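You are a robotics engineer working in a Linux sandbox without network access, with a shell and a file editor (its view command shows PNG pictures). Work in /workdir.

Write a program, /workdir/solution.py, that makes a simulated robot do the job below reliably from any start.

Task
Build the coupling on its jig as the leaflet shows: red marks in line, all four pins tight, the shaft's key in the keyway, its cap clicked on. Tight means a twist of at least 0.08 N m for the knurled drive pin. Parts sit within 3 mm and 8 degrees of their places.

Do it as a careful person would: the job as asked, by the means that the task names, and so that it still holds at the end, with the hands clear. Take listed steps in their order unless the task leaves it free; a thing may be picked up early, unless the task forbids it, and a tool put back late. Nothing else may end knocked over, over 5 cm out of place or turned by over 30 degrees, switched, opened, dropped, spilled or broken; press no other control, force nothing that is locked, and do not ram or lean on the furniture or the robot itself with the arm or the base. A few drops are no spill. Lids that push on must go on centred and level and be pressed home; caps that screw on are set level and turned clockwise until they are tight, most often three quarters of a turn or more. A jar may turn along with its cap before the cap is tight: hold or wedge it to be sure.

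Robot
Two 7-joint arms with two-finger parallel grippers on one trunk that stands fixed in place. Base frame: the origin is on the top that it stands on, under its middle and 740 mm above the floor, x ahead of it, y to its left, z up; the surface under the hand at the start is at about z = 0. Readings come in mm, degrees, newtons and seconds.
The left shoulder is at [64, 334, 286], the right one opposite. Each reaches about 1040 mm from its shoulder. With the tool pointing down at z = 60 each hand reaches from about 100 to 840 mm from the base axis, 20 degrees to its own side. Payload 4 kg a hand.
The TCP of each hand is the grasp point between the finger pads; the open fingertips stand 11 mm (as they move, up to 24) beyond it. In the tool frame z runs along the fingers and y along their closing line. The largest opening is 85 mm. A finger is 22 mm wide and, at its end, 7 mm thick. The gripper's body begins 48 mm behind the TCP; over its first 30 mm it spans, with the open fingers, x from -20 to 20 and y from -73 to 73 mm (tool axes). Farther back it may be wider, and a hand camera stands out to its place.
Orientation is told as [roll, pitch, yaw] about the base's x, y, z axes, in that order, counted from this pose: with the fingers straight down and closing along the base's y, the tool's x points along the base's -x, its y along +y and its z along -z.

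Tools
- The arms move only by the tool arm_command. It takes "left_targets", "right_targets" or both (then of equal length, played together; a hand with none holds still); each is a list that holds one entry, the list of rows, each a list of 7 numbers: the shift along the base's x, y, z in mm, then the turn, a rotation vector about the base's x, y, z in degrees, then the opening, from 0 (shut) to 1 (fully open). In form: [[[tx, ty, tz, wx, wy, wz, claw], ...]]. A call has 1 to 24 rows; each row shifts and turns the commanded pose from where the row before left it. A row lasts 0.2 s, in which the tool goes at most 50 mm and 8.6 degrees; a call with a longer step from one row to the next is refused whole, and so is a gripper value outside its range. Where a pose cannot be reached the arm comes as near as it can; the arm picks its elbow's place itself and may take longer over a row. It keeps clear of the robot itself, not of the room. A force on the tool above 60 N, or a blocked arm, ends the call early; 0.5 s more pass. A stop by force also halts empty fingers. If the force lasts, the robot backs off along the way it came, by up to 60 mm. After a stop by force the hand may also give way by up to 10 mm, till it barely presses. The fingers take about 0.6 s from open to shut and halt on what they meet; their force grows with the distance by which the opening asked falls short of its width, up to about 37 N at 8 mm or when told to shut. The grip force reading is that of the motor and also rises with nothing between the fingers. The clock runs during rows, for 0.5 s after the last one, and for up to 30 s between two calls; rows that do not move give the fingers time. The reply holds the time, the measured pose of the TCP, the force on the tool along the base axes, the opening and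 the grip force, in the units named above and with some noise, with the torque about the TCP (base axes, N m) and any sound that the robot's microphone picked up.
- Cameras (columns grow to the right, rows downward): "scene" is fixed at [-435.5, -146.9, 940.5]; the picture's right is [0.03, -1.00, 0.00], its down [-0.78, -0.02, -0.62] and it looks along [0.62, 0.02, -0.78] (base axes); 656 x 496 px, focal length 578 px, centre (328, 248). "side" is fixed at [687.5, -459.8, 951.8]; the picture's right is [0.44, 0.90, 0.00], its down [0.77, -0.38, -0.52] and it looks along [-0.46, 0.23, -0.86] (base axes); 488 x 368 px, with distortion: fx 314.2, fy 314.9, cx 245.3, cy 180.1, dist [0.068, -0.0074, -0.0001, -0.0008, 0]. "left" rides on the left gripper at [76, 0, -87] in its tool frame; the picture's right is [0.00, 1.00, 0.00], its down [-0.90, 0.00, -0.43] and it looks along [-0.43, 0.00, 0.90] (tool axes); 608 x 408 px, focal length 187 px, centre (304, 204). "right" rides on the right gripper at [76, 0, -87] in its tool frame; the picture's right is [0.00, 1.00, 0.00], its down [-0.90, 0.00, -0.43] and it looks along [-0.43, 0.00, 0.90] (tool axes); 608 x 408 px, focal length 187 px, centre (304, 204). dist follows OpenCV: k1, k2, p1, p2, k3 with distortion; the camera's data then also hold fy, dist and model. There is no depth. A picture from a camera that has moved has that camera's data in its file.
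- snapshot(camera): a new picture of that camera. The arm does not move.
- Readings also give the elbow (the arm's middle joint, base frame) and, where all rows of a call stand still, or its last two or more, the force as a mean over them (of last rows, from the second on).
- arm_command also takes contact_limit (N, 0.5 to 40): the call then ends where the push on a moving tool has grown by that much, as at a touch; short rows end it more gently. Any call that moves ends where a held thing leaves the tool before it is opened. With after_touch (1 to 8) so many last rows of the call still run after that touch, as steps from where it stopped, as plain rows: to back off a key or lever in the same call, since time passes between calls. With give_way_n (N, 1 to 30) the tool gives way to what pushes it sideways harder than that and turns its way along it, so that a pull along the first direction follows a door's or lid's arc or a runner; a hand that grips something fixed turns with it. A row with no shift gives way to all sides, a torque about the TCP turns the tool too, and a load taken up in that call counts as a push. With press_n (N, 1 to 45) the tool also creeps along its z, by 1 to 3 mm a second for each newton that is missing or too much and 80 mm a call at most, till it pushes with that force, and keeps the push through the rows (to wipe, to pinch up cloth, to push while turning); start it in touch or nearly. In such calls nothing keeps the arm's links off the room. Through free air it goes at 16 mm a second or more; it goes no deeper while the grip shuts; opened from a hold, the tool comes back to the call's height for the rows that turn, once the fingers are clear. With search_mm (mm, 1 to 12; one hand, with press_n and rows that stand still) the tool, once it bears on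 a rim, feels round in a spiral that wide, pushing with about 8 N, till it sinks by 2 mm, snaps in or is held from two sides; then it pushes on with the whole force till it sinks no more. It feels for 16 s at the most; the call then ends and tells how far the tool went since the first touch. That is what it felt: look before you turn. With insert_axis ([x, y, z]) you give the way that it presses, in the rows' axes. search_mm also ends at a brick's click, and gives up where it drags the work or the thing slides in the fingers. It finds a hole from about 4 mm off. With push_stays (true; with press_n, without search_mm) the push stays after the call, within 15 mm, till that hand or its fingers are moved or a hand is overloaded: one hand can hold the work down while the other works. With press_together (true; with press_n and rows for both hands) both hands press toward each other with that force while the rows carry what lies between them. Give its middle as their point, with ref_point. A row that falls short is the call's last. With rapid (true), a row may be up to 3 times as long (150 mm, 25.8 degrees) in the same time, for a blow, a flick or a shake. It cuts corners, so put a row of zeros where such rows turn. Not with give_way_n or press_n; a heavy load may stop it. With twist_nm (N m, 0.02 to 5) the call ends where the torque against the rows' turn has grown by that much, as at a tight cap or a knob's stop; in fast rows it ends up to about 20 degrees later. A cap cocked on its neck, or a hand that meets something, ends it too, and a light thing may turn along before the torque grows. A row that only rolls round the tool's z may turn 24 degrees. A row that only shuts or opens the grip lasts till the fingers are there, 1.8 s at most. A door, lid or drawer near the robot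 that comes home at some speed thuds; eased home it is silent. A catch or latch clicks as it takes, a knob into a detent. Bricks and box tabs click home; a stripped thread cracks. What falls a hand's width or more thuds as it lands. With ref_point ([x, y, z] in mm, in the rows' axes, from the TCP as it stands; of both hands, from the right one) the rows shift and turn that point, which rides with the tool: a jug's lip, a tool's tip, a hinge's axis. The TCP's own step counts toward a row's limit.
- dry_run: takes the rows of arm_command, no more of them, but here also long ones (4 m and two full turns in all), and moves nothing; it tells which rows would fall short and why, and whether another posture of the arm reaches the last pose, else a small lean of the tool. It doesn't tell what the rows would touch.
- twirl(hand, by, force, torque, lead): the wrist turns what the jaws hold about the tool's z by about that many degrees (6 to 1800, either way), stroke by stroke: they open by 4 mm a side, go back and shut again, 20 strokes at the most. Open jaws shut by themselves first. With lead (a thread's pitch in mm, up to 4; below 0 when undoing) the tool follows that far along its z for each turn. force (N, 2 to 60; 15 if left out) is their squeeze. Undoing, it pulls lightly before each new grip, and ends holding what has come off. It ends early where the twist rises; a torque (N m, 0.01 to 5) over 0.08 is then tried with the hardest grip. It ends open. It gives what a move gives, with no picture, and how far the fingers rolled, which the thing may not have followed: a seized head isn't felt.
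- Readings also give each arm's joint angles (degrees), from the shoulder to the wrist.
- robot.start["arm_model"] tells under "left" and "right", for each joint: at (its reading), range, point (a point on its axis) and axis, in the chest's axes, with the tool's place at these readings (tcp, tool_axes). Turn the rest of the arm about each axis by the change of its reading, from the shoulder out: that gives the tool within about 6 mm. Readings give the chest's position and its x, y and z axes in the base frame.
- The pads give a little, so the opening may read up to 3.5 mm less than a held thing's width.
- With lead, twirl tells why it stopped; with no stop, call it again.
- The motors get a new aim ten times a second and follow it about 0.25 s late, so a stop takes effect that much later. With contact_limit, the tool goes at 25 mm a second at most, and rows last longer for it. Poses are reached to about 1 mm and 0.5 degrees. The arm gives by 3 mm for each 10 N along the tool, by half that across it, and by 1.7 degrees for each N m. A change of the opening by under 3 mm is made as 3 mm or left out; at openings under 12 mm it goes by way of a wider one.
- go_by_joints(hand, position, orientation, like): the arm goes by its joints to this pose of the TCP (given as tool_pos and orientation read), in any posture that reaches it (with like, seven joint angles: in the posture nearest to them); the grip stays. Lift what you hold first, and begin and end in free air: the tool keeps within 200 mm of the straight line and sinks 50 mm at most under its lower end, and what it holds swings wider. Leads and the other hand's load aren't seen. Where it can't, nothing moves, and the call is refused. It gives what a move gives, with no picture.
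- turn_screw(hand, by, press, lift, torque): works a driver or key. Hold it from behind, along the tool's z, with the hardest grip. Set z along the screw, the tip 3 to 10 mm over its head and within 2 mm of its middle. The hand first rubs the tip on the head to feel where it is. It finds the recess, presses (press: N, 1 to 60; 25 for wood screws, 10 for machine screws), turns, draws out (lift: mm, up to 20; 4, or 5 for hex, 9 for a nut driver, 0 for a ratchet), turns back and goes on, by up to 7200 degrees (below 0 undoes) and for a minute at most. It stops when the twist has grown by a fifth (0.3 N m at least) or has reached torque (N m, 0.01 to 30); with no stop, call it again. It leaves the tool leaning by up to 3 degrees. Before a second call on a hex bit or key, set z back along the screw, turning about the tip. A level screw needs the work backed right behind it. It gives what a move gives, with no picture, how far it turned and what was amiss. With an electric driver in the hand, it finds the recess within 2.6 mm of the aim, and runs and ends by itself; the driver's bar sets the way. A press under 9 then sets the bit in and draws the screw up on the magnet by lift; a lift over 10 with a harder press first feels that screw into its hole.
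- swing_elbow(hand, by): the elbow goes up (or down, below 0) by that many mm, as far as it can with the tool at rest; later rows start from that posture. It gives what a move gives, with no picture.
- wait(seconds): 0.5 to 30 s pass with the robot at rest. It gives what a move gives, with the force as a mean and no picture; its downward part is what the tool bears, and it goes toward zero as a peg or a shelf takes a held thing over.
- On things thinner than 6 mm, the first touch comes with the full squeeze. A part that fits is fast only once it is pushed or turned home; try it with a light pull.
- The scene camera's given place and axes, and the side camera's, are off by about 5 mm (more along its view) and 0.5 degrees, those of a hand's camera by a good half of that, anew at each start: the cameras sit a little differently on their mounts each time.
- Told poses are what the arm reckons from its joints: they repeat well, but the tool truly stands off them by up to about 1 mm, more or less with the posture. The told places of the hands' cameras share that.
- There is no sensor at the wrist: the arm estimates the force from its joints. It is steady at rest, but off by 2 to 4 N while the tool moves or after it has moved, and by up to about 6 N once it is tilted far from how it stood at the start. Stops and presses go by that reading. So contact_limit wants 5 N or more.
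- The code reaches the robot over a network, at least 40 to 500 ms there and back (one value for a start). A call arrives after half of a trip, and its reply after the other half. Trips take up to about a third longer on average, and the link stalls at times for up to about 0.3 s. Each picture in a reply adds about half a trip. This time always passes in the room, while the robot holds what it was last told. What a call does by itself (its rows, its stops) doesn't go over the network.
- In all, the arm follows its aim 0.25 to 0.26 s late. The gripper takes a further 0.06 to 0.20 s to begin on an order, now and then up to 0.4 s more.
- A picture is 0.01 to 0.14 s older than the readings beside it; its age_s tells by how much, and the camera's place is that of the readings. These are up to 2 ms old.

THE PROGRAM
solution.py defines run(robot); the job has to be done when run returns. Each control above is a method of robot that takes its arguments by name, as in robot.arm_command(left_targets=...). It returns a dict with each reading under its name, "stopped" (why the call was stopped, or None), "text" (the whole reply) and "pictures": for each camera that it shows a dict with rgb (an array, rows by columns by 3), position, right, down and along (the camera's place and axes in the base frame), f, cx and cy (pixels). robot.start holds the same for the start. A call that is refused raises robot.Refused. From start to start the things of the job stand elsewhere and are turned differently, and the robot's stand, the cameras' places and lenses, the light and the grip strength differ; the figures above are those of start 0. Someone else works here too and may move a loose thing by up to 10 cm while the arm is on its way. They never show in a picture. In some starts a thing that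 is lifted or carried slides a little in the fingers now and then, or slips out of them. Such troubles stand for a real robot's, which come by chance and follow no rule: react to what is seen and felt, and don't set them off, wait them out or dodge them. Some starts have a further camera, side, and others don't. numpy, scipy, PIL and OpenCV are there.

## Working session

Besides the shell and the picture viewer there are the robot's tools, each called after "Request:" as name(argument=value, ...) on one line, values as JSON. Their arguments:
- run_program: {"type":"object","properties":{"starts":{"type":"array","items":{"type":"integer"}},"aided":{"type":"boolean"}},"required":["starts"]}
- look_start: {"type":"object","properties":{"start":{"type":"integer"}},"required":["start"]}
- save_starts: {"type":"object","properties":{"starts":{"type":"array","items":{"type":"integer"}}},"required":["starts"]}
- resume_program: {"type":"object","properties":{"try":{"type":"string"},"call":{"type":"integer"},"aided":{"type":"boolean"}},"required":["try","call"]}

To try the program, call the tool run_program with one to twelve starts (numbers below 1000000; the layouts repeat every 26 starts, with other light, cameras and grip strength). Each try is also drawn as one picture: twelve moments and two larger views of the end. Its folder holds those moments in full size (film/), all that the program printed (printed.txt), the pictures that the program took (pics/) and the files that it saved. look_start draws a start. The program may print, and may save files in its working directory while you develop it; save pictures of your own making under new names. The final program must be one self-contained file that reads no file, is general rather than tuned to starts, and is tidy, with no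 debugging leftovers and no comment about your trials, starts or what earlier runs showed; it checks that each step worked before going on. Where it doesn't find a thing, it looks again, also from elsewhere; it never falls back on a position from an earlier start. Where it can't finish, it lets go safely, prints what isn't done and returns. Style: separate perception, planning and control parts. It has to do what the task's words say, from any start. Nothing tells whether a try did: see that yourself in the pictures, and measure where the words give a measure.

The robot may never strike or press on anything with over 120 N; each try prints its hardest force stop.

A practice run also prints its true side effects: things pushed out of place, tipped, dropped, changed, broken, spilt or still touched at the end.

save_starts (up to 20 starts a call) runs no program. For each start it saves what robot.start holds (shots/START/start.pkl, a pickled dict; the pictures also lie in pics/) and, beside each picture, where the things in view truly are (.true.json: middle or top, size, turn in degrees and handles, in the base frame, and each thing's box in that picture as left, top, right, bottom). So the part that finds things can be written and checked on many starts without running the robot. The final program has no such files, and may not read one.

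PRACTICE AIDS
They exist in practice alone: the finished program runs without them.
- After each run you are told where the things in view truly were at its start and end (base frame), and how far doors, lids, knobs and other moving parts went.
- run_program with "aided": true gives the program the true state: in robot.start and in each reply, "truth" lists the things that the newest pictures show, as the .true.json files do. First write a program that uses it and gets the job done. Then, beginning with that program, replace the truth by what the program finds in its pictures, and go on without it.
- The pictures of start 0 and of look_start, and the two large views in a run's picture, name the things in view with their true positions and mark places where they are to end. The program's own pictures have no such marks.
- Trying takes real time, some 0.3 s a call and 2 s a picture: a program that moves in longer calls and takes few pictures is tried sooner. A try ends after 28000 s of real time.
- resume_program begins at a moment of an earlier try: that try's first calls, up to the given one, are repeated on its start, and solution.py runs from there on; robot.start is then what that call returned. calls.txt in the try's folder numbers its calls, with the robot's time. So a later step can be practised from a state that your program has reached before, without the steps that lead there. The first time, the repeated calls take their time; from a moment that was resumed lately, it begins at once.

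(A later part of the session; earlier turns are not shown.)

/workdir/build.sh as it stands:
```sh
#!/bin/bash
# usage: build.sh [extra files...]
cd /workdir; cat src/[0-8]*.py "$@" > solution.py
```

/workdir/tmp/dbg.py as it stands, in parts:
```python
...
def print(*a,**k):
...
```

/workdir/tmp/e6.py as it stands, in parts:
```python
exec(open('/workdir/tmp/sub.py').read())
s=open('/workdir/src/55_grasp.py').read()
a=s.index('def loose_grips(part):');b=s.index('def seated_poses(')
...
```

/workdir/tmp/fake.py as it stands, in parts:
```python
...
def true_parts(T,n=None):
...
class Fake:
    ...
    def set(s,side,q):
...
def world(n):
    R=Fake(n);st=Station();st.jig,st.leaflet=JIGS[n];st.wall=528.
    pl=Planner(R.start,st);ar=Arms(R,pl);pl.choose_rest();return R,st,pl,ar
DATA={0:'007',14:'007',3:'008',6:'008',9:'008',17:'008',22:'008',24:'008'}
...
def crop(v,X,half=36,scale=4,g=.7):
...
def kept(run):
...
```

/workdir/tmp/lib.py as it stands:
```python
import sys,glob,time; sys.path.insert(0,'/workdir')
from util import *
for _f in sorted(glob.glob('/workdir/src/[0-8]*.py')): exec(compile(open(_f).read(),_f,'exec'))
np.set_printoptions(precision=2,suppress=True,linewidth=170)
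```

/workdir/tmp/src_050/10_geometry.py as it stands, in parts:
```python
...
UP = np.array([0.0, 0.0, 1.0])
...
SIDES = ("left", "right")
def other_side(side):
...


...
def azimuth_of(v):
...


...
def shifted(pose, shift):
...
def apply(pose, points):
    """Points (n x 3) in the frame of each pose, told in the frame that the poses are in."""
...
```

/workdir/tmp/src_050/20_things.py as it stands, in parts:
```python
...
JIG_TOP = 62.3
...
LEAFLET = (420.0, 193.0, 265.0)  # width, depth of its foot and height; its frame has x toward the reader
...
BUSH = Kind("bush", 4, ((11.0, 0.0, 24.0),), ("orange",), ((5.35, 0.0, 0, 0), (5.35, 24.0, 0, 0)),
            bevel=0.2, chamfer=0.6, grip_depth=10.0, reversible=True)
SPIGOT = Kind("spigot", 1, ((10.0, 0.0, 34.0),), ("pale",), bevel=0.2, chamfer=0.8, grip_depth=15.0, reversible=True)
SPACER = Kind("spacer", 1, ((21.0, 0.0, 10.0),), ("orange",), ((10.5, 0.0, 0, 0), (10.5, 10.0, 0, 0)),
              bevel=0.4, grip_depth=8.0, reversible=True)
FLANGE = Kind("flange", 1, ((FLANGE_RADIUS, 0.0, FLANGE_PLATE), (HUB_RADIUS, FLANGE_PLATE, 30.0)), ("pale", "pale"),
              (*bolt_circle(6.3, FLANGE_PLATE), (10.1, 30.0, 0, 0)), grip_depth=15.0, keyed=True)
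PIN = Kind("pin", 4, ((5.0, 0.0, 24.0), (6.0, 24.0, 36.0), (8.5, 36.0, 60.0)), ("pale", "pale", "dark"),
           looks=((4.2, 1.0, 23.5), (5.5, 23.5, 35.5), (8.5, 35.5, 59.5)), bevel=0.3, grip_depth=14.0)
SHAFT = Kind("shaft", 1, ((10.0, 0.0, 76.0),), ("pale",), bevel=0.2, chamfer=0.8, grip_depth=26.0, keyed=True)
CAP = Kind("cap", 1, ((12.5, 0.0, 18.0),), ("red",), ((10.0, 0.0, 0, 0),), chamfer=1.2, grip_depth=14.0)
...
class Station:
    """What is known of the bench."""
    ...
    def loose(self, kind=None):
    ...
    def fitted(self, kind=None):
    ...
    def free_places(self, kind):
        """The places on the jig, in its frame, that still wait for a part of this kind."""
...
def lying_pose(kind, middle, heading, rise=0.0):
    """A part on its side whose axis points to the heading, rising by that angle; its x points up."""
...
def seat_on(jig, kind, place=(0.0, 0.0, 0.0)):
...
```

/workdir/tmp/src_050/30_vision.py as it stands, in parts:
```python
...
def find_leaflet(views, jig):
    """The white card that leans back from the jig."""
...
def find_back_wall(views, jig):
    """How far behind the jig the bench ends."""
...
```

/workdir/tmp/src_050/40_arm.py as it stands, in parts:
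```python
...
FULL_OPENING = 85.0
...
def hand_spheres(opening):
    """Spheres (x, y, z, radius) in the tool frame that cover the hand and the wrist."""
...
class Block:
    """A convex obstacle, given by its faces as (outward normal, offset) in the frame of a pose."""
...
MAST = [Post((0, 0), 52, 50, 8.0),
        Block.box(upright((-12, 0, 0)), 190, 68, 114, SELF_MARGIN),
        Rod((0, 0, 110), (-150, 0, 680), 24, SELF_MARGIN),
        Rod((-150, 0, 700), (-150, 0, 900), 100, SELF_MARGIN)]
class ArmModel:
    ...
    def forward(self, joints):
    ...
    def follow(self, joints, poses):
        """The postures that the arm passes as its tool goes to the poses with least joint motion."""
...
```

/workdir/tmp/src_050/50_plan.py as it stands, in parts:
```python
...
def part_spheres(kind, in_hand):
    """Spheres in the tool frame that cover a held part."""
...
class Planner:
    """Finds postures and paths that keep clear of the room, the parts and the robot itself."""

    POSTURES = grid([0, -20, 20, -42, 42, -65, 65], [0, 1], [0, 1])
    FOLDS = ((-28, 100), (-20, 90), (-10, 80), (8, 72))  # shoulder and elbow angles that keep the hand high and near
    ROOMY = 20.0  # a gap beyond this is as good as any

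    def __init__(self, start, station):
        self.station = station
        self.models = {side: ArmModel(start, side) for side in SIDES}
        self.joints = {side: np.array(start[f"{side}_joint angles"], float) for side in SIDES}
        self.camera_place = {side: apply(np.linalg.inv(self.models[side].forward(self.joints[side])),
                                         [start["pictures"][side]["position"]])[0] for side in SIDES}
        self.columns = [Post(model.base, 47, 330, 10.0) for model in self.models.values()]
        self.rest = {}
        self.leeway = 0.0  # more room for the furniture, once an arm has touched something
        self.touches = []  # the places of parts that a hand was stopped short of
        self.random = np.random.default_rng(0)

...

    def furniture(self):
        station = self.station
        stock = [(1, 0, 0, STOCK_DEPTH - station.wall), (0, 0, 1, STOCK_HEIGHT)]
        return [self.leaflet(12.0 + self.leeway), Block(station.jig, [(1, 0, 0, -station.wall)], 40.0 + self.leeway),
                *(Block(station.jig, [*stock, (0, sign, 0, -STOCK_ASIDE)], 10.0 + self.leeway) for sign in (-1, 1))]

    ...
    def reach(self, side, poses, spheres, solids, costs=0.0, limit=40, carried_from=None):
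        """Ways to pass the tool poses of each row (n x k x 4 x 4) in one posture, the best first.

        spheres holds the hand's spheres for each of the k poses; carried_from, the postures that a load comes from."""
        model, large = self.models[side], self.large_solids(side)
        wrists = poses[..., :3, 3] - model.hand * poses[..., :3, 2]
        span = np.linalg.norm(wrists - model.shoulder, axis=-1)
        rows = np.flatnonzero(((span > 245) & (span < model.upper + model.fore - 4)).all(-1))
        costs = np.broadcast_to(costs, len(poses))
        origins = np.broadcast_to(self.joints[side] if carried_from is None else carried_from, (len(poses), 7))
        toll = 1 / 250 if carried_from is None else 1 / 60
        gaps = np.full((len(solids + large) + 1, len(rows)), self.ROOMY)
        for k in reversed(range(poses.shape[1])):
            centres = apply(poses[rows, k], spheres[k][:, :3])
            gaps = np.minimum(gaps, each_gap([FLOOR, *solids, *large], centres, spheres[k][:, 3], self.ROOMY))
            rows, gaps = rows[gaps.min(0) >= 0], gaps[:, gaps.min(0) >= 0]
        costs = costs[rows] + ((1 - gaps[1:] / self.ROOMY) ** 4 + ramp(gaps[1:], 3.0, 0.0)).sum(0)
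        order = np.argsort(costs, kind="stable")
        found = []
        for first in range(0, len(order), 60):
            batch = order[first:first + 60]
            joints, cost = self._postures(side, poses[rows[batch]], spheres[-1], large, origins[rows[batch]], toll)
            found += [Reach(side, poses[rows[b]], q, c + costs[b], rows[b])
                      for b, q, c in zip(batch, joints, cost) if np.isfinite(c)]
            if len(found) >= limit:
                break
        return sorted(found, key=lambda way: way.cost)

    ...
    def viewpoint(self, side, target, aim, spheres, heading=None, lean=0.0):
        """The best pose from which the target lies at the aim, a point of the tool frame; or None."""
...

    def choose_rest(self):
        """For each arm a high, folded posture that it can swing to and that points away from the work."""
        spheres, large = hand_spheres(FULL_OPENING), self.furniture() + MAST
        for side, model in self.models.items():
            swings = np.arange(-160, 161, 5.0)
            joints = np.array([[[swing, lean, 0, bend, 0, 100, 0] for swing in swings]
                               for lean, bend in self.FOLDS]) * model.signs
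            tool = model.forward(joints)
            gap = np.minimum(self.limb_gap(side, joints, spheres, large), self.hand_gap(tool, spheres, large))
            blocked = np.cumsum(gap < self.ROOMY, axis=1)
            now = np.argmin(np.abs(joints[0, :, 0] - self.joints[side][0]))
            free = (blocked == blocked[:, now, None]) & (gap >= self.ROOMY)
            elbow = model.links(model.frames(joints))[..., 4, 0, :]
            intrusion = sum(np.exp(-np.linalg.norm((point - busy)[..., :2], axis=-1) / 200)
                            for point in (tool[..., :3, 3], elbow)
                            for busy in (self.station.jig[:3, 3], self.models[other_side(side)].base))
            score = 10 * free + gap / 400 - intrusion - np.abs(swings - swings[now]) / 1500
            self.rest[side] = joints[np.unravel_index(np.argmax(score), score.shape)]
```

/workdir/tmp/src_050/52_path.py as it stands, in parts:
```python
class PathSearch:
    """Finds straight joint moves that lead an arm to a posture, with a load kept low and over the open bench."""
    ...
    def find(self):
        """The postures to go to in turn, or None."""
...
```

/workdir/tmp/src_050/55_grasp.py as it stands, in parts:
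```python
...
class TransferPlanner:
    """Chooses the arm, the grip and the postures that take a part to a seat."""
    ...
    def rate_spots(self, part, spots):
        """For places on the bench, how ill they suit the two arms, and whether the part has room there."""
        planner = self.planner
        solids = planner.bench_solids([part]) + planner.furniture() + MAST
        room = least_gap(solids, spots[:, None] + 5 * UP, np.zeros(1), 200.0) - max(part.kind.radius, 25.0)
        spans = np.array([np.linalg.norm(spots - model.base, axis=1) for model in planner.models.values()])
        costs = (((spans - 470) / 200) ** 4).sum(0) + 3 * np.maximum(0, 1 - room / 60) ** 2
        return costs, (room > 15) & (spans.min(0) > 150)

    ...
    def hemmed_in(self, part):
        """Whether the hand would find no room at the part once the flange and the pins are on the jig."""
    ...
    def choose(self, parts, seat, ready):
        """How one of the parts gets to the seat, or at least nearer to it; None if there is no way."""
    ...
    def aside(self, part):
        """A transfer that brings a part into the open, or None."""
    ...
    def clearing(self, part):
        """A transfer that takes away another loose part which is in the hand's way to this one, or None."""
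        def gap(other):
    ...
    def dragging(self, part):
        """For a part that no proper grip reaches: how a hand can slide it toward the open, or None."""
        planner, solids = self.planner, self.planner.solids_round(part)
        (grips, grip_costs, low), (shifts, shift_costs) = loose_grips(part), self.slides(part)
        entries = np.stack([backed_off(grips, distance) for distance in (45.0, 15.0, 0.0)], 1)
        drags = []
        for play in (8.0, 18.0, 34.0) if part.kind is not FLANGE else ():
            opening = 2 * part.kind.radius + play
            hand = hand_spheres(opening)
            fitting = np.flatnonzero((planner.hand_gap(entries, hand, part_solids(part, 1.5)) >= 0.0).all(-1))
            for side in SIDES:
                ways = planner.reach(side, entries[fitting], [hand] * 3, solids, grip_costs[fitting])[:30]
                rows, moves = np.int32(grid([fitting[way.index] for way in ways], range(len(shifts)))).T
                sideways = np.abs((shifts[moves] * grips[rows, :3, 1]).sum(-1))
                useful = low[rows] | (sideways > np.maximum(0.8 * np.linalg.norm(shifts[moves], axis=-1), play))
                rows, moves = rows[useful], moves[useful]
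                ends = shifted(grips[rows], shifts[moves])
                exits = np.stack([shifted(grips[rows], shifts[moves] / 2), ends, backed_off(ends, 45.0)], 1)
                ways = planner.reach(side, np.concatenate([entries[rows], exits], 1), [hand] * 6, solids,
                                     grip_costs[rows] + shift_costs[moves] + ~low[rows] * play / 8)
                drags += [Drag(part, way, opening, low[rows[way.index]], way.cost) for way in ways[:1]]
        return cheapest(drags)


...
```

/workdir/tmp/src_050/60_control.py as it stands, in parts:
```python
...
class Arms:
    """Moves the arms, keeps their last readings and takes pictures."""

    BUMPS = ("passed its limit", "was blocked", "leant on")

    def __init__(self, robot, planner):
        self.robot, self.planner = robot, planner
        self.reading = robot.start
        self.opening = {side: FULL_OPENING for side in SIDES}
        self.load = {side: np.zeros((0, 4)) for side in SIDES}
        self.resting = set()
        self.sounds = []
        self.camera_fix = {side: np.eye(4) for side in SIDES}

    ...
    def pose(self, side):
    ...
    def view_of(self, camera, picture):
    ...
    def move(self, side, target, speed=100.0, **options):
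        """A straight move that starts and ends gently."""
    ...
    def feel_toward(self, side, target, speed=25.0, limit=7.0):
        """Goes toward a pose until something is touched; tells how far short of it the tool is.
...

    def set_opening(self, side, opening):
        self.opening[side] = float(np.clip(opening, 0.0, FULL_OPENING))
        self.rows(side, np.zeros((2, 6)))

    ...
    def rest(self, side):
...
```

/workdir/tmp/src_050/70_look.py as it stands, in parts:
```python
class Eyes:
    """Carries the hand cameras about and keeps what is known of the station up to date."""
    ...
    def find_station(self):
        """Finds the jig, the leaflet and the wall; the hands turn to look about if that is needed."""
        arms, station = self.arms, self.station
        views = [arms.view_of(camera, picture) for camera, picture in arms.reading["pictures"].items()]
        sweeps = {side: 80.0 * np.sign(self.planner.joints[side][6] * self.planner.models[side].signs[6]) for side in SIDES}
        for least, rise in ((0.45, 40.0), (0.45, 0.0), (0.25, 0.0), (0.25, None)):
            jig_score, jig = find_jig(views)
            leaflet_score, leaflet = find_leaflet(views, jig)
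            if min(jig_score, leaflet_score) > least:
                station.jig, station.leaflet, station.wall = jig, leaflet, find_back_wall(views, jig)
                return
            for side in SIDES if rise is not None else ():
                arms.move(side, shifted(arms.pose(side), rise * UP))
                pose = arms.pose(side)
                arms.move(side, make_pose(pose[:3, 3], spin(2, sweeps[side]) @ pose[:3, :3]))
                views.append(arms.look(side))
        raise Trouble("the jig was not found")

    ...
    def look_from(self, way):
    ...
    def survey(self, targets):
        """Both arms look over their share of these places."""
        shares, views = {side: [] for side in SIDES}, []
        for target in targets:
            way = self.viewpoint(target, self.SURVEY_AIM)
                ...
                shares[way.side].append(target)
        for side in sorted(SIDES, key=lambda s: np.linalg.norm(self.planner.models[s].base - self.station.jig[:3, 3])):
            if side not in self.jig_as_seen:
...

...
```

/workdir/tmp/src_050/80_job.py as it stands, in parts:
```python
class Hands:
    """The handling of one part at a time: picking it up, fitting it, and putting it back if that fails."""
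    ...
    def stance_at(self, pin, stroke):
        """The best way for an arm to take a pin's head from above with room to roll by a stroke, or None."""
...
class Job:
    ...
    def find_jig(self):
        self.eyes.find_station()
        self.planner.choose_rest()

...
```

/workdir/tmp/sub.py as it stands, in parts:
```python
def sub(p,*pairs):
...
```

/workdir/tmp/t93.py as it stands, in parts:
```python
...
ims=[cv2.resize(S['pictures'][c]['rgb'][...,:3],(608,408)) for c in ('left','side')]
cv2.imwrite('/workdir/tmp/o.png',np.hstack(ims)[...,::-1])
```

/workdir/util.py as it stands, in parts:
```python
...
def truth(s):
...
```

```bash
cd /workdir && cat > tmp/e10.py <<'E'
from sub import sub
sub('/workdir/src/50_plan.py',
("""    ROOMY = 20.0  # a gap beyond this is as good as any
""","""    ROOMY = 20.0  # a gap beyond this is as good as any
    ELBOW_ROOM = 170.0  # an arm that stands nearer to the wall cannot turn freely
"""),
("""        self.rest = {}
""","""        self.sides = SIDES  # the arms that have room to work
        self.rest = {}
"""),
("""        rows = np.flatnonzero(((span > 245) & (span < model.upper + model.fore - 4)).all(-1))
""","""        rows = np.flatnonzero(((span > 245) & (span < model.upper + model.fore - 4)).all(-1) & (side in self.sides))
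"""),
("""    def choose_rest(self):
        \"\"\"For each arm a high, folded posture that it can swing to and that points away from the work.\"\"\"
        spheres, large = hand_spheres(FULL_OPENING), self.furniture() + MAST
        for side, model in self.models.items():
            swings = np.arange(-160, 161, 5.0)
""","""    def choose_arms(self):
        \"\"\"An arm that stands hard by the wall stays as it is, if the other one has room.\"\"\"
        room = {side: self.wall(0.0).gap(model.base) for side, model in self.models.items()}
        self.sides = [side for side in SIDES if room[side] > self.ELBOW_ROOM] or SIDES
        self.rest = {side: self.folded(side) if side in self.sides else self.joints[side] for side in SIDES}

    def folded(self, side):
        \"\"\"A high, folded posture that the arm can swing to and that points away from the work.\"\"\"
        model, spheres, large = self.models[side], hand_spheres(FULL_OPENING), self.furniture() + MAST
        if True:
            swings = np.arange(-160, 161, 5.0)
"""),
("""            self.rest[side] = joints[np.unravel_index(np.argmax(score), score.shape)]""","""            return joints[np.unravel_index(np.argmax(score), score.shape)]"""),
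("""    def furniture(self):
""","""    def wall(self, margin):
        return Block(self.station.jig, [(1, 0, 0, -self.station.wall)], margin)

    def furniture(self):
"""),
("""Block(station.jig, [(1, 0, 0, -station.wall)], 40.0 + self.leeway),""","""self.wall(40.0 + self.leeway),"""),
)
s=open('/workdir/src/50_plan.py').read()
a,b=s.split("        if True:\n")
s=a+''.join(l[4:] if l.startswith('    ') else l for l in b.splitlines(True))
open('/workdir/src/50_plan.py','w').write(s)
sub('/workdir/src/55_grasp.py',
("""        spans = np.array([np.linalg.norm(spots - model.base, axis=1) for model in planner.models.values()])""",
 """        spans = np.array([np.linalg.norm(spots - planner.models[side].base, axis=1) for side in planner.sides])"""))
sub('/workdir/src/70_look.py',
("""        for side in sorted(SIDES, key=lambda s: np.linalg.norm(self.planner.models[s].base - self.station.jig[:3, 3])):""",
 """        models, jig = self.planner.models, self.station.jig[:3, 3]
        for side in sorted(self.planner.sides, key=lambda s: np.linalg.norm(models[s].base - jig)):"""),
("""        for least, rise in ((0.45, 40.0), (0.45, 0.0), (0.25, 0.0), (0.25, None)):
""","""        for side in SIDES:
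            arms.rise_clear(side)
        for least, turning in ((0.45, SIDES), (0.45, SIDES), (0.25, SIDES), (0.25, ())):
"""),
("""            for side in SIDES if rise is not None else ():
                arms.move(side, shifted(arms.pose(side), rise * UP))
""","""            for side in turning:
"""))
sub('/workdir/src/60_control.py',
("""    BUMPS = ("passed its limit", "was blocked", "leant on")
""","""    BUMPS = ("passed its limit", "was blocked", "leant on")
    CLEAR_HEIGHT = LEAFLET[2] + 70.0
"""),
("""    def set_opening(self, side, opening):
""","""    def rise_clear(self, side):
        \"\"\"Takes a low hand straight up, above all that stands on the bench.\"\"\"
        rise = self.CLEAR_HEIGHT - self.pose(side)[2, 3]
        if rise > 5.0:
            self.feel_toward(side, shifted(self.pose(side), rise * UP))

    def set_opening(self, side, opening):
"""))
sub('/workdir/src/80_job.py',("self.planner.choose_rest()","self.planner.choose_arms()"))
E
(cd tmp && python3 e10.py) && sed -i 's/pl.choose_rest()/pl.choose_arms()/' tmp/fake.py && tail -32 src/50_plan.py
cat > tmp/t95.py <<'E'
exec(open('/workdir/tmp/fake.py').read())
for n in (45,97):
  for cams in (('scene','left','right','side'),('scene','left','right')):
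    R=Fake(n);st=Station();pl=Planner(R.start,st);ar=Arms(R,pl)
    views=[ar.view_of(c,p) for c,p in R.start['pictures'].items() if c in cams]
    s,jig=find_jig(views);s2,leaf=find_leaflet(views,jig)
    print(n,len(cams),round(s,2),jig[:2,3],azimuth_of(jig[:3,0]),round(s2,2),leaf[:2,3],azimuth_of(leaf[:3,0]),find_back_wall(views,jig))
E
python3 tmp/t95.py
```

```text
45 4 0.6 [ 364. -104.] -89.0 0.76 [483.11 207.96] -99.5 528.0
45 3 0.63 [ 366. -106.] -92.0 0.88 [479.77 203.83] -101.5 516.0
97 4 0.64 [ 370. -100.] -89.0 0.69 [481.11 207.96] -100.50000000000001 540.0
97 3 0.63 [ 370. -104.] -88.0 0.71 [488.23 205.83] -99.5 552.0Traceback (most recent call last):
  File "/workdir/tmp/e10.py", line 2, in <module>
    sub('/workdir/src/50_plan.py',
    ~~~^^^^^^^^^^^^^^^^^^^^^^^^^^^
    ("""    ROOMY = 20.0  # a gap beyond this is as good as any
    ^^^^^^^^^^^^^^^^^^^^^^^^^^^^^^^^^^^^^^^^^^^^^^^^^^^^^^^^^^^
    ...<34 lines>...
    ("""Block(station.jig, [(1, 0, 0, -station.wall)], 40.0 + self.leeway),""","""self.wall(40.0 + self.leeway),"""),
    ^^^^^^^^^^^^^^^^^^^^^^^^^^^^^^^^^^^^^^^^^^^^^^^^^^^^^^^^^^^^^^^^^^^^^^^^^^^^^^^^^^^^^^^^^^^^^^^^^^^^^^^^^^^^^^^^^
    )
    ^
  File "/workdir/tmp/sub.py", line 2, in sub
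    s=open('/workdir/'+p).read()
      ~~~~^^^^^^^^^^^^^^^
FileNotFoundError: [Errno 2] No such file or directory: '/workdir//workdir/src/50_plan.py'
```

```bash
cd /workdir && sed -i "s#sub('/workdir/#sub('#" tmp/e10.py && (cd tmp && python3 e10.py) && sed -i 's/pl.choose_rest()/pl.choose_arms()/' tmp/fake.py && tail -28 src/50_plan.py
cat > tmp/t96.py <<'E'
exec(open('/workdir/tmp/fake.py').read())
for n in map(int,sys.argv[1:]):
    R,st,pl,ar=world(n);ey=Eyes(ar);print(pl.sides,pl.rest)
    m=pl.models['left'];q=pl.joints['left']
    for k in range(5):
        P=m.forward(q);q,ok=m.follow(q,shifted(P,max(335-P[2,3],0)/(5-k)*UP))
    R.set('left',q);pl.joints['left']=q;pl.choose_arms();print(q,m.forward(q)[:3,3])
    ar.reading=R.r
    def call(self,control,**a):
        self.reading=getattr(self.robot,control)(**a);self.reading['text']='';self.reading['stopped']=None
        for side in SIDES: self.planner.joints[side]=np.array(self.reading[side+'_joint angles'],float)
    Arms.call=call;Arms.look=lambda s,c:c
    top=st.jig[:3,3]+JIG_TOP*UP;side='right';heading=azimuth_of(top-pl.models[side].base)
    for turn,d,lean in ey.ROUND_TRIP:
        w=ey.viewpoint(top,(0,0,d),[side],heading+turn,lean);print('cal',turn,w and round(w.cost,1),end='; ')
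        if w: ey.look_from(w)
    ey.jig_as_seen['right']=st.jig
    for T in ey.SURVEYS: print(len(T),len(ey.survey(apply(st.jig,T))))
    for flip in (0,1):
      st.parts=true_parts(truth(n),None)
      for p in st.loose(PIN):
          if flip: p.pose=lying_pose(PIN,p.middle,azimuth_of(p.pose[:3,2])+180)
      st.surveyed=True;tp=TransferPlanner(pl);out=[];T0=time.time()
      pl.joints=dict(pl.rest)
      for kind in (PIN,SHAFT,CAP)*2:
        for part in [p for p in st.loose(kind) if not p.at_rest or tp.hemmed_in(p)]:
            x=tp.aside(part);out.append('room:'+kind.name+('' if x else 'NONE'))
            if x: part.pose=x.end
      for kind in [BUSH]*4+[SPIGOT,SPACER,FLANGE]+[PIN]*4+[SHAFT,CAP]:
        seat=seat_on(st.jig,kind,st.free_places(kind)[0]);s=''
        for k in range(4):
            x=tp.choose(st.loose(kind),seat,lambda p:p.at_rest)
            x=x or tp.clearing(st.loose(kind)[0])
            if not x: s+='NONE';break
            side=x.side;m=pl.models[side];pl.joints[other_side(side)]=pl.rest[other_side(side)]
            def way(a,b,w,load):
                for c in ((9.,4.) if len(load) else (20.,10.,4.)):
                    p=PathSearch(pl,side,a,b,hand_spheres(w),load,c).find()
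                    if p is not None: return '%d'%len(p)+('' if c>8 else '!')
                return 'FAIL'
            s+=side[0]+'(%.1f)'%x.cost+way(pl.joints[side],x.pick.joints,x.opening,np.zeros((0,4)))
            q=x.pick.joints
            for P in x.pick.poses[1:6]: q,_=m.follow(q,P)
            st.parts.remove(x.part);s+='/'+way(q,x.place.joints,x.width,part_spheres(kind,np.linalg.inv(x.pick.poses[4])@x.start));st.parts.append(x.part)
            q=x.place.joints
            for P in x.place.poses[1:]: q,_=m.follow(q,P)
            pl.joints[side]=q
            if not x.seat.on_bench: break
            x.part.pose=x.end;s+='>'
        part=x.part if x else st.loose(kind)[0]
        out.append(kind.name[:3]+':'+s)
        part.pose,part.fitted=shifted(seat.pose,5*UP*(kind is PIN)),True
      h=Hands(ar,ey)
      print(n,'%ds'%(time.time()-T0),' '.join(out),[bool(h.stance_at(p,60.)) for p in st.fitted(PIN)],flush=True)
E
(python3 tmp/t96.py 45 > tmp/o1.txt 2>&1 & python3 tmp/t96.py 97 > tmp/o2.txt 2>&1; wait); cat tmp/o1.txt tmp/o2.txt
```

```text
        blockers = [self.leaflet(12.0), *MAST, *self.columns]
        costs += 6.0 * (least_gap(blockers, lines, np.zeros(12)) < -5)
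        ways = self.reach(side, poses[:, None], [spheres], self.bench_solids() + [HEADROOM], costs, limit=12)
        return ways[0] if ways else None

    def choose_arms(self):
        """An arm that stands hard by the wall stays as it is, if the other one has room."""
        room = {side: self.wall(0.0).gap(model.base) for side, model in self.models.items()}
        self.sides = [side for side in SIDES if room[side] > self.ELBOW_ROOM] or SIDES
        self.rest = {side: self.folded(side) if side in self.sides else self.joints[side] for side in SIDES}

    def folded(self, side):
        """A high, folded posture that the arm can swing to and that points away from the work."""
        model, spheres, large = self.models[side], hand_spheres(FULL_OPENING), self.furniture() + MAST
        swings = np.arange(-160, 161, 5.0)
        joints = np.array([[[swing, lean, 0, bend, 0, 100, 0] for swing in swings]
                           for lean, bend in self.FOLDS]) * model.signs
        tool = model.forward(joints)
        gap = np.minimum(self.limb_gap(side, joints, spheres, large), self.hand_gap(tool, spheres, large))
        blocked = np.cumsum(gap < self.ROOMY, axis=1)
        now = np.argmin(np.abs(joints[0, :, 0] - self.joints[side][0]))
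        free = (blocked == blocked[:, now, None]) & (gap >= self.ROOMY)
        elbow = model.links(model.frames(joints))[..., 4, 0, :]
        intrusion = sum(np.exp(-np.linalg.norm((point - busy)[..., :2], axis=-1) / 200)
                        for point in (tool[..., :3, 3], elbow)
                        for busy in (self.station.jig[:3, 3], self.models[other_side(side)].base))
        score = 10 * free + gap / 400 - intrusion - np.abs(swings - swings[now]) / 1500
        return joints[np.unravel_index(np.argmax(score), score.shape)]
['right'] {'left': array([-103.2,  -27.7,  -88.1,  112.6,  -29.4,   71. , -154.1]), 'right': array([-110.,    8.,   -0.,   72.,   -0.,  100.,   -0.])}
[ -95.58  -23.48  -78.83   99.2   -23.04   86.   -160.41] [363.75 255.11 335.  ]
cal -135 0.6; cal -45 0.2; cal 0 2.7; cal 0 0.2; cal 45 0.1; cal 135 0.2; cal 135 0.4; 8 8
15 15
45 113s bus:r(2.1)2/3 bus:r(1.4)1/2 bus:r(2.1)1/5 bus:r(3.9)1/4 spi:r(1.4)1/2 spa:r(3.6)2/2 fla:r(4.8)2/3>r(1.3)1/3 pin:r(2.7)1/5 pin:r(4.1)2/6 pin:r(1.6)3/1>r(3.0)1/4 pin:r(2.9)3/1>r(3.4)1/3 sha:r(1.0)2/3 cap:r(0.9)2/3 [True, True, True, True]
45 103s bus:r(2.1)2/3 bus:r(1.4)1/2 bus:r(2.1)1/6 bus:r(3.9)1/4 spi:r(1.4)1/2 spa:r(3.6)2/2 fla:r(4.8)3/3>r(1.3)1/3 pin:r(2.2)1/5 pin:r(3.7)1/6 pin:r(3.4)5/5 pin:r(6.0)2/4 sha:r(1.0)2/3 cap:r(0.9)2/3 [True, True, True, True]
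['right'] {'left': array([ -91.5,  -14.7,  -83. ,   89.9,  -14.6,   91.7, -172. ]), 'right': array([-110.,    8.,   -0.,   72.,   -0.,  100.,   -0.])}
[ -91.5  -14.7  -83.    89.9  -14.6   91.7 -172. ] [364.84 255.53 390.34]
cal -135 0.6; cal -45 0.2; cal 0 2.7; cal 0 0.2; cal 45 0.1; cal 135 0.2; cal 135 0.6; 8 8
15 15
97 102s bus:r(2.0)2/3 bus:r(1.8)1/3 bus:r(2.1)1/5 bus:r(3.9)1/4 spi:r(1.4)1/2 spa:r(3.6)2/2 fla:r(4.8)2/4>r(1.3)1/3 pin:r(2.7)1/5 pin:r(4.0)2/5 pin:r(3.5)2/5 pin:r(2.8)2/1>r(3.4)1/5 sha:r(1.0)2/3 cap:r(0.9)2/3 [True, True, True, True]
97 116s bus:r(2.0)2/3 bus:r(1.8)1/3 bus:r(2.1)1/4 bus:r(3.9)1/6 spi:r(1.4)1/2 spa:r(3.6)2/2 fla:r(4.8)2/4>r(1.3)1/4 pin:r(2.2)1/5 pin:r(3.7)1/4 pin:r(3.4)2/5 pin:r(3.9)3/1>r(4.6)1/3 sha:r(1.0)2/4 cap:r(0.9)2/3 [True, True, True, True]
```

```bash
cd /workdir && ./build.sh tmp/dbg.py && python3 -c "import solution"
```

```text
(no output)
```

Request:
run_program(starts=[45,97])

```text
start 45: the program ran to its end; ended at 1908 s after 592 calls; force stops 0; side effects: none; picture: runs/055_start45/film.png
truly, at the start (base frame, mm): buffer bush middle [606.0, -75.0, 12.0], turned -102.0 degrees; buffer bush middle [453.0, -291.0, 12.0], turned -171.0 degrees; buffer bush middle [766.0, -142.0, 12.0], turned -137.0 degrees; buffer bush middle [413.0, -3.0, 12.0], turned 58.0 degrees; centring spigot middle [471.0, -110.0, 17.0], turned 88.0 degrees; bronze spacer middle [293.0, -206.0, 5.0], turned 5.0 degrees; coupling flange middle [11.0, -166.0, 15.0], turned 12.0 degrees; keyed shaft middle [192.0, 18.0, 38.0], turned -25.0 degrees; shaft cap middle [460.0, -215.0, 9.0], turned 142.0 degrees; knurled drive pin middle [622.0, -290.0, 9.0], turned 10.0 degrees; knurled drive pin middle [512.0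, 36.0, 9.0], turned 153.0 degrees; knurled drive pin middle [528.0, -30.0, 9.0], turned 13.0 degrees; knurled drive pin middle [718.0, 5.0, 9.0], turned 24.0 degrees; leaflet middle [484.0, 208.0, 133.0], turned -10.0 degrees
truly, at the end (base frame, mm): buffer bush middle [338.0, -69.0, 58.0], turned 165.0 degrees; buffer bush middle [401.0, -68.0, 58.0], turned -166.0 degrees; buffer bush middle [339.0, -131.0, 58.0], turned -15.0 degrees; buffer bush middle [401.0, -131.0, 58.0], turned 75.0 degrees; centring spigot middle [370.0, -100.0, 63.0], turned 69.0 degrees; bronze spacer middle [370.0, -100.0, 67.0], turned -11.0 degrees; coupling flange middle [370.0, -100.0, 87.0], turned 1.0 degrees; keyed shaft middle [370.0, -101.0, 118.0], turned 1.0 degrees; shaft cap middle [370.0, -100.0, 150.0], turned 142.0 degrees; knurled drive pin middle [401.0, -131.0, 80.0], turned -2.0 degrees; knurled drive pin middle [338.0, -69.0, 80.0], turned 119.0 degrees; knurled drive pin middle [339.0, -131.0, 80.0], turned -52.0 degrees; knurled drive pin middle [401.0, -68.0, 80.0], turned 135.0 degrees; leaflet middle [484.0, 208.0, 133.0], turned -10.0 degrees
The coupling is built.

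start 97: the program ran to its end; ended at 2134 s after 631 calls; force stops 0; side effects: none; picture: runs/055_start97/film.png
truly, at the start (base frame, mm): buffer bush middle [606.0, -75.0, 12.0], turned -102.0 degrees; buffer bush middle [453.0, -291.0, 12.0], turned -171.0 degrees; buffer bush middle [766.0, -142.0, 12.0], turned -137.0 degrees; buffer bush middle [413.0, -3.0, 12.0], turned 58.0 degrees; centring spigot middle [471.0, -110.0, 17.0], turned 88.0 degrees; bronze spacer middle [293.0, -206.0, 5.0], turned 5.0 degrees; coupling flange middle [11.0, -166.0, 15.0], turned 12.0 degrees; keyed shaft middle [192.0, 18.0, 38.0], turned -25.0 degrees; shaft cap middle [460.0, -215.0, 9.0], turned 142.0 degrees; knurled drive pin middle [622.0, -290.0, 9.0], turned 10.0 degrees; knurled drive pin middle [512.0, 36.0, 9.0], turned 153.0 degrees; knurled drive pin middle [528.0, -30.0, 9.0], turned 13.0 degrees; knurled drive pin middle [718.0, 5.0, 9.0], turned 24.0 degrees; leaflet middle [484.0, 208.0, 133.0], turned -10.0 degrees
truly, at the end (base frame, mm): buffer bush middle [339.0, -68.0, 58.0], turned 15.0 degrees; buffer bush middle [402.0, -69.0, 58.0], turned 165.0 degrees; buffer bush middle [339.0, -131.0, 58.0], turned -15.0 degrees; buffer bush middle [401.0, -131.0, 58.0], turned 15.0 degrees; centring spigot middle [370.0, -100.0, 63.0], turned 73.0 degrees; bronze spacer middle [370.0, -100.0, 67.0], turned 57.0 degrees; coupling flange middle [370.0, -100.0, 87.0], turned 0.0 degrees; keyed shaft middle [370.0, -101.0, 118.0], turned 0.0 degrees; shaft cap middle [370.0, -100.0, 150.0], turned 128.0 degrees; knurled drive pin middle [401.0, -131.0, 80.0], turned -4.0 degrees; knurled drive pin middle [339.0, -68.0, 80.0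], turned 119.0 degrees; knurled drive pin middle [339.0, -131.0, 80.0], turned -91.0 degrees; knurled drive pin middle [401.0, -69.0, 80.0], turned 131.0 degrees; leaflet middle [484.0, 208.0, 133.0], turned -10.0 degrees
put on the spacer: the right arm was stopped on its way: stopped (right hand): the held thing left the tool; the commanded pose is now the measured one
The spacer was found again.
The coupling is built.
```

View /workdir/runs/055_start45/film.png

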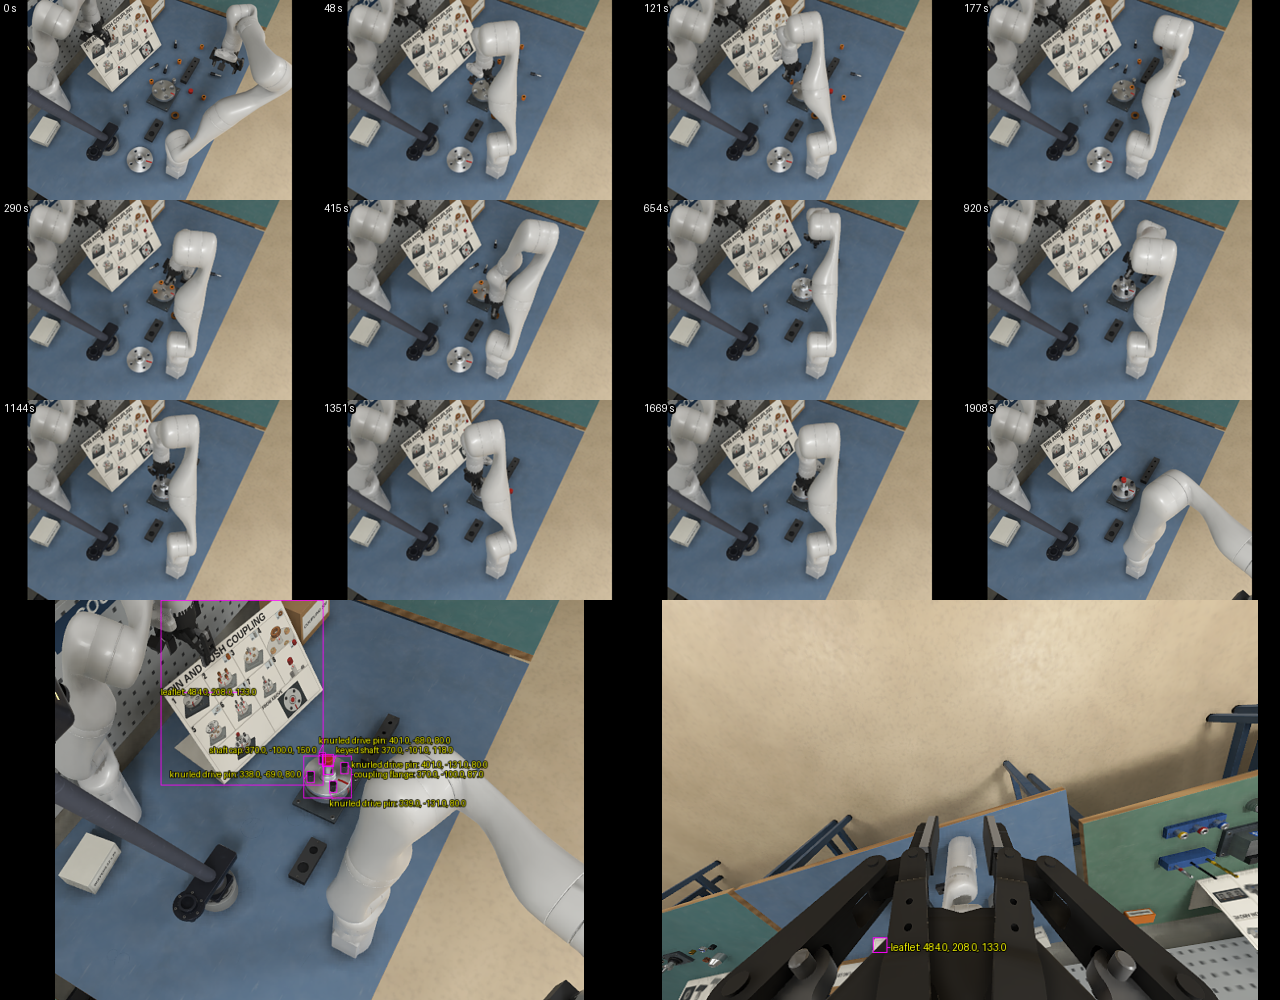

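```bash
cd /workdir && head -14 runs/055_start45/log.txt | cut -c1-200; echo; grep -c " l " runs/055_start45/log.txt; for s in 45 97; do grep -E "^TRANSFER|^>>|seat |refine" runs/055_start$s/log.txt | cut -c1-110 | head -70; echo; done; cat tmp/twirls.py
```

```text
STEP find the jig after call 0
   1 5.6 move arm_c l {'contact_limit': 7.0} [363.3, 254.8, 335.1] [1.2, 1.0, -1.3] 85.1 
   2 10.8 move arm_c r {'contact_limit': 7.0} [499.7, -338.5, 335.1] [0.0, 0.0, -1.1] 85.1 
STEP find the parts after call 2
   3 27.4 <genexpr> go_by r  [363.9, -104.4, 147.6] [1.0, -1.0, 0.0] 85.1 
   4 look right look_from
   5 32.2 <genexpr> go_by r  [364.1, -104.2, 147.2] [0.9, -0.7, 0.1] 85.1 
   6 look right look_from
   7 35.3 <genexpr> go_by r  [344.8, -115.5, 144.4] [0.8, 0.2, -0.3] 85.1 
   8 look right look_from
   9 38.8 <genexpr> go_by r  [363.8, -104.4, 282.7] [0.3, -0.1, -0.6] 85.1 
   10 look right look_from
   11 42.2 <genexpr> go_by r  [363.9, -104.0, 147.2] [1.0, -0.3, 0.4] 85.1 
   12 look right look_from

1
TRANSFER bush [412.   -3.6  12. ] right  0 0 22.0 42.0 1.7 [42.7 36.6  0.  96.6  0.  46.7 47.3] [ 30.   26.4  
     refine bush 0.80 no truth
     seat bush 0.62 True no truth
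TRANSFER bush [ 452.5 -291.4   12. ] right  0 0 22.0 42.0 1.8 [   5.4   28.5    0.   113.5    0.    38.  -132.
     refine bush 0.64 no truth
     seat bush 0.61 True no truth
TRANSFER bush [605.6 -75.3  12. ] right  0 0 22.0 42.0 2.2 [24.9 50.3  0.  67.4  0.  62.2  5.1] [ 42.9  25.2  
     refine bush 0.79 no truth
     seat bush 0.63 True no truth
TRANSFER bush [ 765.2 -142.9   12. ] right  -12 -12 22.0 42.0 3.9 [  11.2   59.4    0.    48.9   -7.5   61.9 -
     refine bush 0.69 no truth
     seat bush 0.62 True no truth
TRANSFER spigot [ 470.1 -110.2   17. ] right  0 0 20.0 40.0 1.4 [ 28.   34.7   0.   99.4   0.   45.9 -58. ] [ 
     refine spigot 0.60 no truth
     seat spigot 0.44 True no truth
TRANSFER spacer [ 293.3 -206.2    5. ] right  0 0 42.0 62.0 3.3 [  -7.1   26.8  -45.2  136.1   39.3   30.3 -14
     refine spacer 0.75 no truth
     seat spacer 0.63 True no truth
TRANSFER flange [  11.5 -165.3   15. ] right stage 18 18 41.0 61.0 4.7 [ 59.1  28.1 -43.3 133.9  15.1  42.2 13
     refine flange 0.74 no truth
TRANSFER flange [ 369.4 -300.3   15. ] right  0 0 41.0 61.0 1.3 [  5.2  21.1   0.  128.4   0.   30.4  62.3] [ 
     refine flange 0.73 no truth
     refine flange 0.55 no truth
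     seat flange 0.61 True no truth
TRANSFER pin [ 621.  -290.8    8.5] right  45 -45 17.0 37.0 1.9 [  32.1   61.1    0.    68.6   42.    76.3 -13
     refine pin 0.59 no truth
     seat pin 0.60 True no truth
TRANSFER pin [717.3   6.    8.5] right  22 -68 17.0 37.0 3.5 [27.2 49.8  0.  76.4  0.9 31.8 -1.9] [75.3 52.6  
     refine pin 0.63 no truth
     seat pin 0.63 True no truth
TRANSFER pin [510.   36.8   8.5] right  35 -55 17.0 37.0 2.4 [ 20.8  72.3  -0.   32.8 -26.3  98.2 131.8] [73.9
     refine pin 0.51 no truth
     refine pin 0.50 no truth
     seat pin 0.68 True no truth
TRANSFER pin [528.7 -29.9   8.5] right stage 0 0 17.0 37.0 3.5 [ 17.9  47.2 -27.2  83.5  24.2  55.1 141.8] [ 1
     refine pin 0.62 no truth
TRANSFER pin [529.8 -40.5   8.5] right  22 -68 17.0 37.0 3.5 [ 46.6  38.    0.  103.3  36.8  33.3 -91.8] [-15.
     refine pin 0.65 no truth
     seat pin 0.65 True no truth
     refine shaft 0.58 no truth
     refine shaft 0.69 no truth
     refine shaft 0.53 no truth
     refine shaft 0.52 no truth
     refine shaft 0.24 no truth
     refine shaft 0.13 no truth
     refine shaft 0.15 no truth
     refine shaft 0.39 no truth
     refine shaft 0.39 no truth
     refine shaft 0.10 no truth
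     refine shaft 0.08 no truth
     refine shaft 0.11 no truth
     refine shaft 0.53 no truth
     refine shaft 0.56 no truth
TRANSFER shaft [192.3  19.2  38. ] right  0 0 20.0 40.0 0.9 [ 69.1  22.4   0.  114.9   0.   42.7   2. ] [ 36.4
     refine shaft 0.65 no truth
     seat shaft 0.59 True no truth
TRANSFER cap [ 459.7 -214.4    9. ] right  0 0 25.0 45.0 0.9 [  15.9   31.6    0.   109.9    0.    38.4 -128.4
     refine cap 0.90 no truth
     seat cap 0.73 True no truth
>> The coupling is built.

TRANSFER bush [411.9  -2.4  12. ] right  0 0 22.0 42.0 1.7 [42.8 36.7  0.  96.5  0.  46.8 47.2] [ 30.1  26.6  
     refine bush 0.71 no truth
     seat bush 0.69 True no truth
TRANSFER bush [ 455.  -290.6   12. ] right  0 0 22.0 42.0 1.8 [  5.5  28.8   0.  113.    0.   38.3 -58. ] [  3
     refine bush 0.74 no truth
     seat bush 0.56 True no truth
TRANSFER bush [606.7 -73.8  12. ] right  0 0 22.0 42.0 2.2 [  25.    50.6    0.    66.9    0.    62.5 -145. ] 
     refine bush 0.83 no truth
     seat bush 0.58 True no truth
TRANSFER bush [ 767.5 -139.7   12. ] right  -12 -12 22.0 42.0 3.9 [  11.4   59.9    0.    47.8   -7.4   62.5 -
     refine bush 0.84 no truth
     seat bush 0.67 True no truth
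TRANSFER spigot [ 471.1 -108.8   17. ] right  0 0 20.0 40.0 1.4 [ 28.1  34.9   0.   99.    0.   46.1 -58.1] [ 
     refine spigot 0.89 no truth
     seat spigot 0.46 True no truth
TRANSFER spacer [ 294.4 -207.2    5. ] right  0 0 42.0 62.0 3.3 [  -7.3   26.8  -45.1  136.    39.3   30.3 -14
     refine spacer 0.00 no truth
     refine spacer 0.70 no truth
TRANSFER spacer [ 222.4 -211.4    5. ] right  12 12 42.0 54.0 5.2 [  46.6   20.9    0.   137.    10.4   33.1 -
     refine spacer 0.08 no truth
     refine spacer 0.82 no truth
TRANSFER spacer [ 194.4 -213.1    5. ] right stage 18 18 42.0 62.0 3.7 [  54.1   23.6    0.   135.2   10.2   3
     refine spacer 0.58 no truth
>> put on the spacer: the right arm was stopped on its way: stopped (right hand): the held thing left the tool
     refine spacer 0.75 no truth
>> The spacer was found again.
TRANSFER spacer [ 227.  -216.7    5. ] right  -12 -12 42.0 54.0 5.2 [ 41.2  21.5   0.  135.7   6.9  34.4  12.9
     refine spacer 0.82 no truth
     seat spacer 0.74 True no truth
TRANSFER flange [  11.6 -165.6   15. ] right stage 18 18 41.0 61.0 4.7 [ 59.2  28.1 -43.2 133.9  15.2  42.2 13
     refine flange 0.81 no truth
TRANSFER flange [ 372.2 -299.7   15. ] right  0 0 41.0 61.0 1.3 [  5.3  21.4   0.  128.    0.   30.6  62.2] [ 
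     refine flange 0.77 no truth
     refine flange 0.62 no truth
     seat flange 0.66 True no truth
TRANSFER pin [ 624.  -289.1    8.5] right  45 -45 17.0 37.0 2.0 [  32.6   60.1    0.    71.1   43.4   74.1 -13
     refine pin 0.50 no truth
     refine pin 0.53 no truth
     seat pin 0.53 True no truth
TRANSFER pin [716.5   5.9   8.5] right  22 -68 17.0 37.0 4.0 [27.6 49.8  0.  76.5  1.9 31.7 -4.2] [75.6 52.4  
     refine pin 0.50 no truth
     refine pin 0.50 no truth
     seat pin 0.60 True no truth
TRANSFER pin [510.1  38.6   8.5] right  35 -55 17.0 37.0 2.4 [ 21.1  73.2   0.   30.9 -26.2  99.4 131.8] [74.2
     refine pin 0.54 no truth
     refine pin 0.52 no truth
     seat pin 0.55 True no truth
TRANSFER pin [528.7 -27.6   8.5] right stage 0 0 17.0 37.0 3.7 [ 18.2  47.3 -27.2  83.2  24.1  55.3 143. ] [ 3
     refine pin 0.60 no truth
TRANSFER pin [529.4 -38.1   8.5] right  22 -68 17.0 37.0 3.2 [  48.9   46.     0.    85.    27.6   53.9 -111.3
     refine pin 0.50 no truth
     refine pin 0.49 no truth
     seat pin 0.54 True no truth
     refine shaft 0.84 no truth
     refine shaft 0.66 no truth
     refine shaft 0.72 no truth
     refine shaft 0.50 no truth
     refine shaft 0.55 no truth
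     refine shaft 0.23 no truth
     refine shaft 0.68 no truth
TRANSFER shaft [192.2  19.9  38. ] right  0 0 20.0 40.0 0.9 [ 69.1  22.5   0.  114.8   0.   42.8 -12.2] [ 36.4
     refine shaft 0.77 no truth
     seat shaft 0.53 True no truth
TRANSFER cap [ 461.3 -213.5    9. ] right  0 0 25.0 45.0 0.9 [ 16.   31.8   0.  109.6   0.   38.6 -98.5] [  36
     refine cap 0.95 no truth
     seat cap 0.81 True no truth
>> The coupling is built.

import re,glob,sys
for f in sorted(glob.glob('runs/0[45]*_start*/log.txt')):
    if f.split('/')[1][:3]<'049': continue
    seq=[];cur=None
    for line in open(f):
        if 'STEP' in line and 'tighten' in line:
            cur=[];seq.append(cur)
        if ' twirl ' in line and cur is not None:
            m=re.search(r"fingers rolled: ([\d.-]+)', 'strokes: (\d+)",line)
            if m: cur.append((float(m.group(1)),int(m.group(2)),'stopped' in line))
    out=[]
    for c in seq:
        t=0;s=''
        first=None
        for r,n,st in c:
            t+=r
            if st and first is None: first=t
            s+='S' if st else ('.' if n==1 else str(n))
        out.append(f"{s}({first and int(first)})")
    print(f.split('/')[1],*out)
```

```bash
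cd /workdir && python3 tmp/twirls.py | tail -3; sed -n '/STEP put in the shaft/,/TRANSFER/p' runs/055_start45/log.txt | grep -v look_from | cut -c1-150; cat > tmp/t97.py <<'E'
exec(open('/workdir/tmp/fake.py').read())
K=[d for d in kept('055_start45') if d['by']=='confirm']
K=K[-9:-1];ims=[]
for d in K:
    v,st=view_of(d);im,f=crop(v,(192,18,38),70,2);cv2.putText(im,str(d['n']),(5,20),0,.6,(255,255,0),2);ims.append(im)
cv2.imwrite('/workdir/tmp/o.png',np.vstack([np.hstack(ims[:4]),np.hstack(ims[4:])])[...,::-1])
E
python3 tmp/t97.py
```

```text
049_start99 ..................SS(1082) ..................SS(1089) ..................SS(1082) .................SS(1062)
055_start45 .................SS(1062) ..................SS(1082) ..................SS(1082) .................SS(1062)
055_start97 .................22SS(1157) ..................S3SS(1097) .................SS(1072) .................SS(1072)
STEP put in the shaft, key in the keyway after call 530
   531 1754.1 <genexpr> go_by r  [223.2, 10.5, 134.9] [2.5, -0.5, 0.9] 26.3 
   532 look right confirm
     refine shaft 0.58 no truth
   533 1757.2 <genexpr> go_by r  [215.1, 42.0, 134.5] [0.1, -0.3, 0.8] 26.3 
   534 look right confirm
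     refine shaft 0.69 no truth
   535 1760.9 <genexpr> go_by r  [175.8, 47.2, 135.2] [0.6, 1.5, 0.6] 26.3 
   536 look right confirm
     refine shaft 0.53 no truth
     refine shaft 0.52 no truth
     refine shaft 0.24 no truth
     refine shaft 0.13 no truth
     refine shaft 0.15 no truth
   537 1765.3 <genexpr> go_by r  [161.4, 10.9, 134.8] [0.6, 0.0, 0.1] 26.3 
   538 look right confirm
     refine shaft 0.39 no truth
     refine shaft 0.39 no truth
     refine shaft 0.10 no truth
     refine shaft 0.08 no truth
     refine shaft 0.11 no truth
   539 1768.5 <genexpr> go_by r  [169.0, -3.6, 134.5] [-0.2, 1.9, 0.3] 26.3 
   540 look right confirm
     refine shaft 0.53 no truth
     refine shaft 0.56 no truth
TRANSFER shaft [192.3  19.2  38. ] right  0 0 20.0 40.0 0.9 [ 69.1  22.4   0.  114.9   0.   42.7   2. ] [ 36.4  18.    0.  107.7   0.   54.3  61.1]
```

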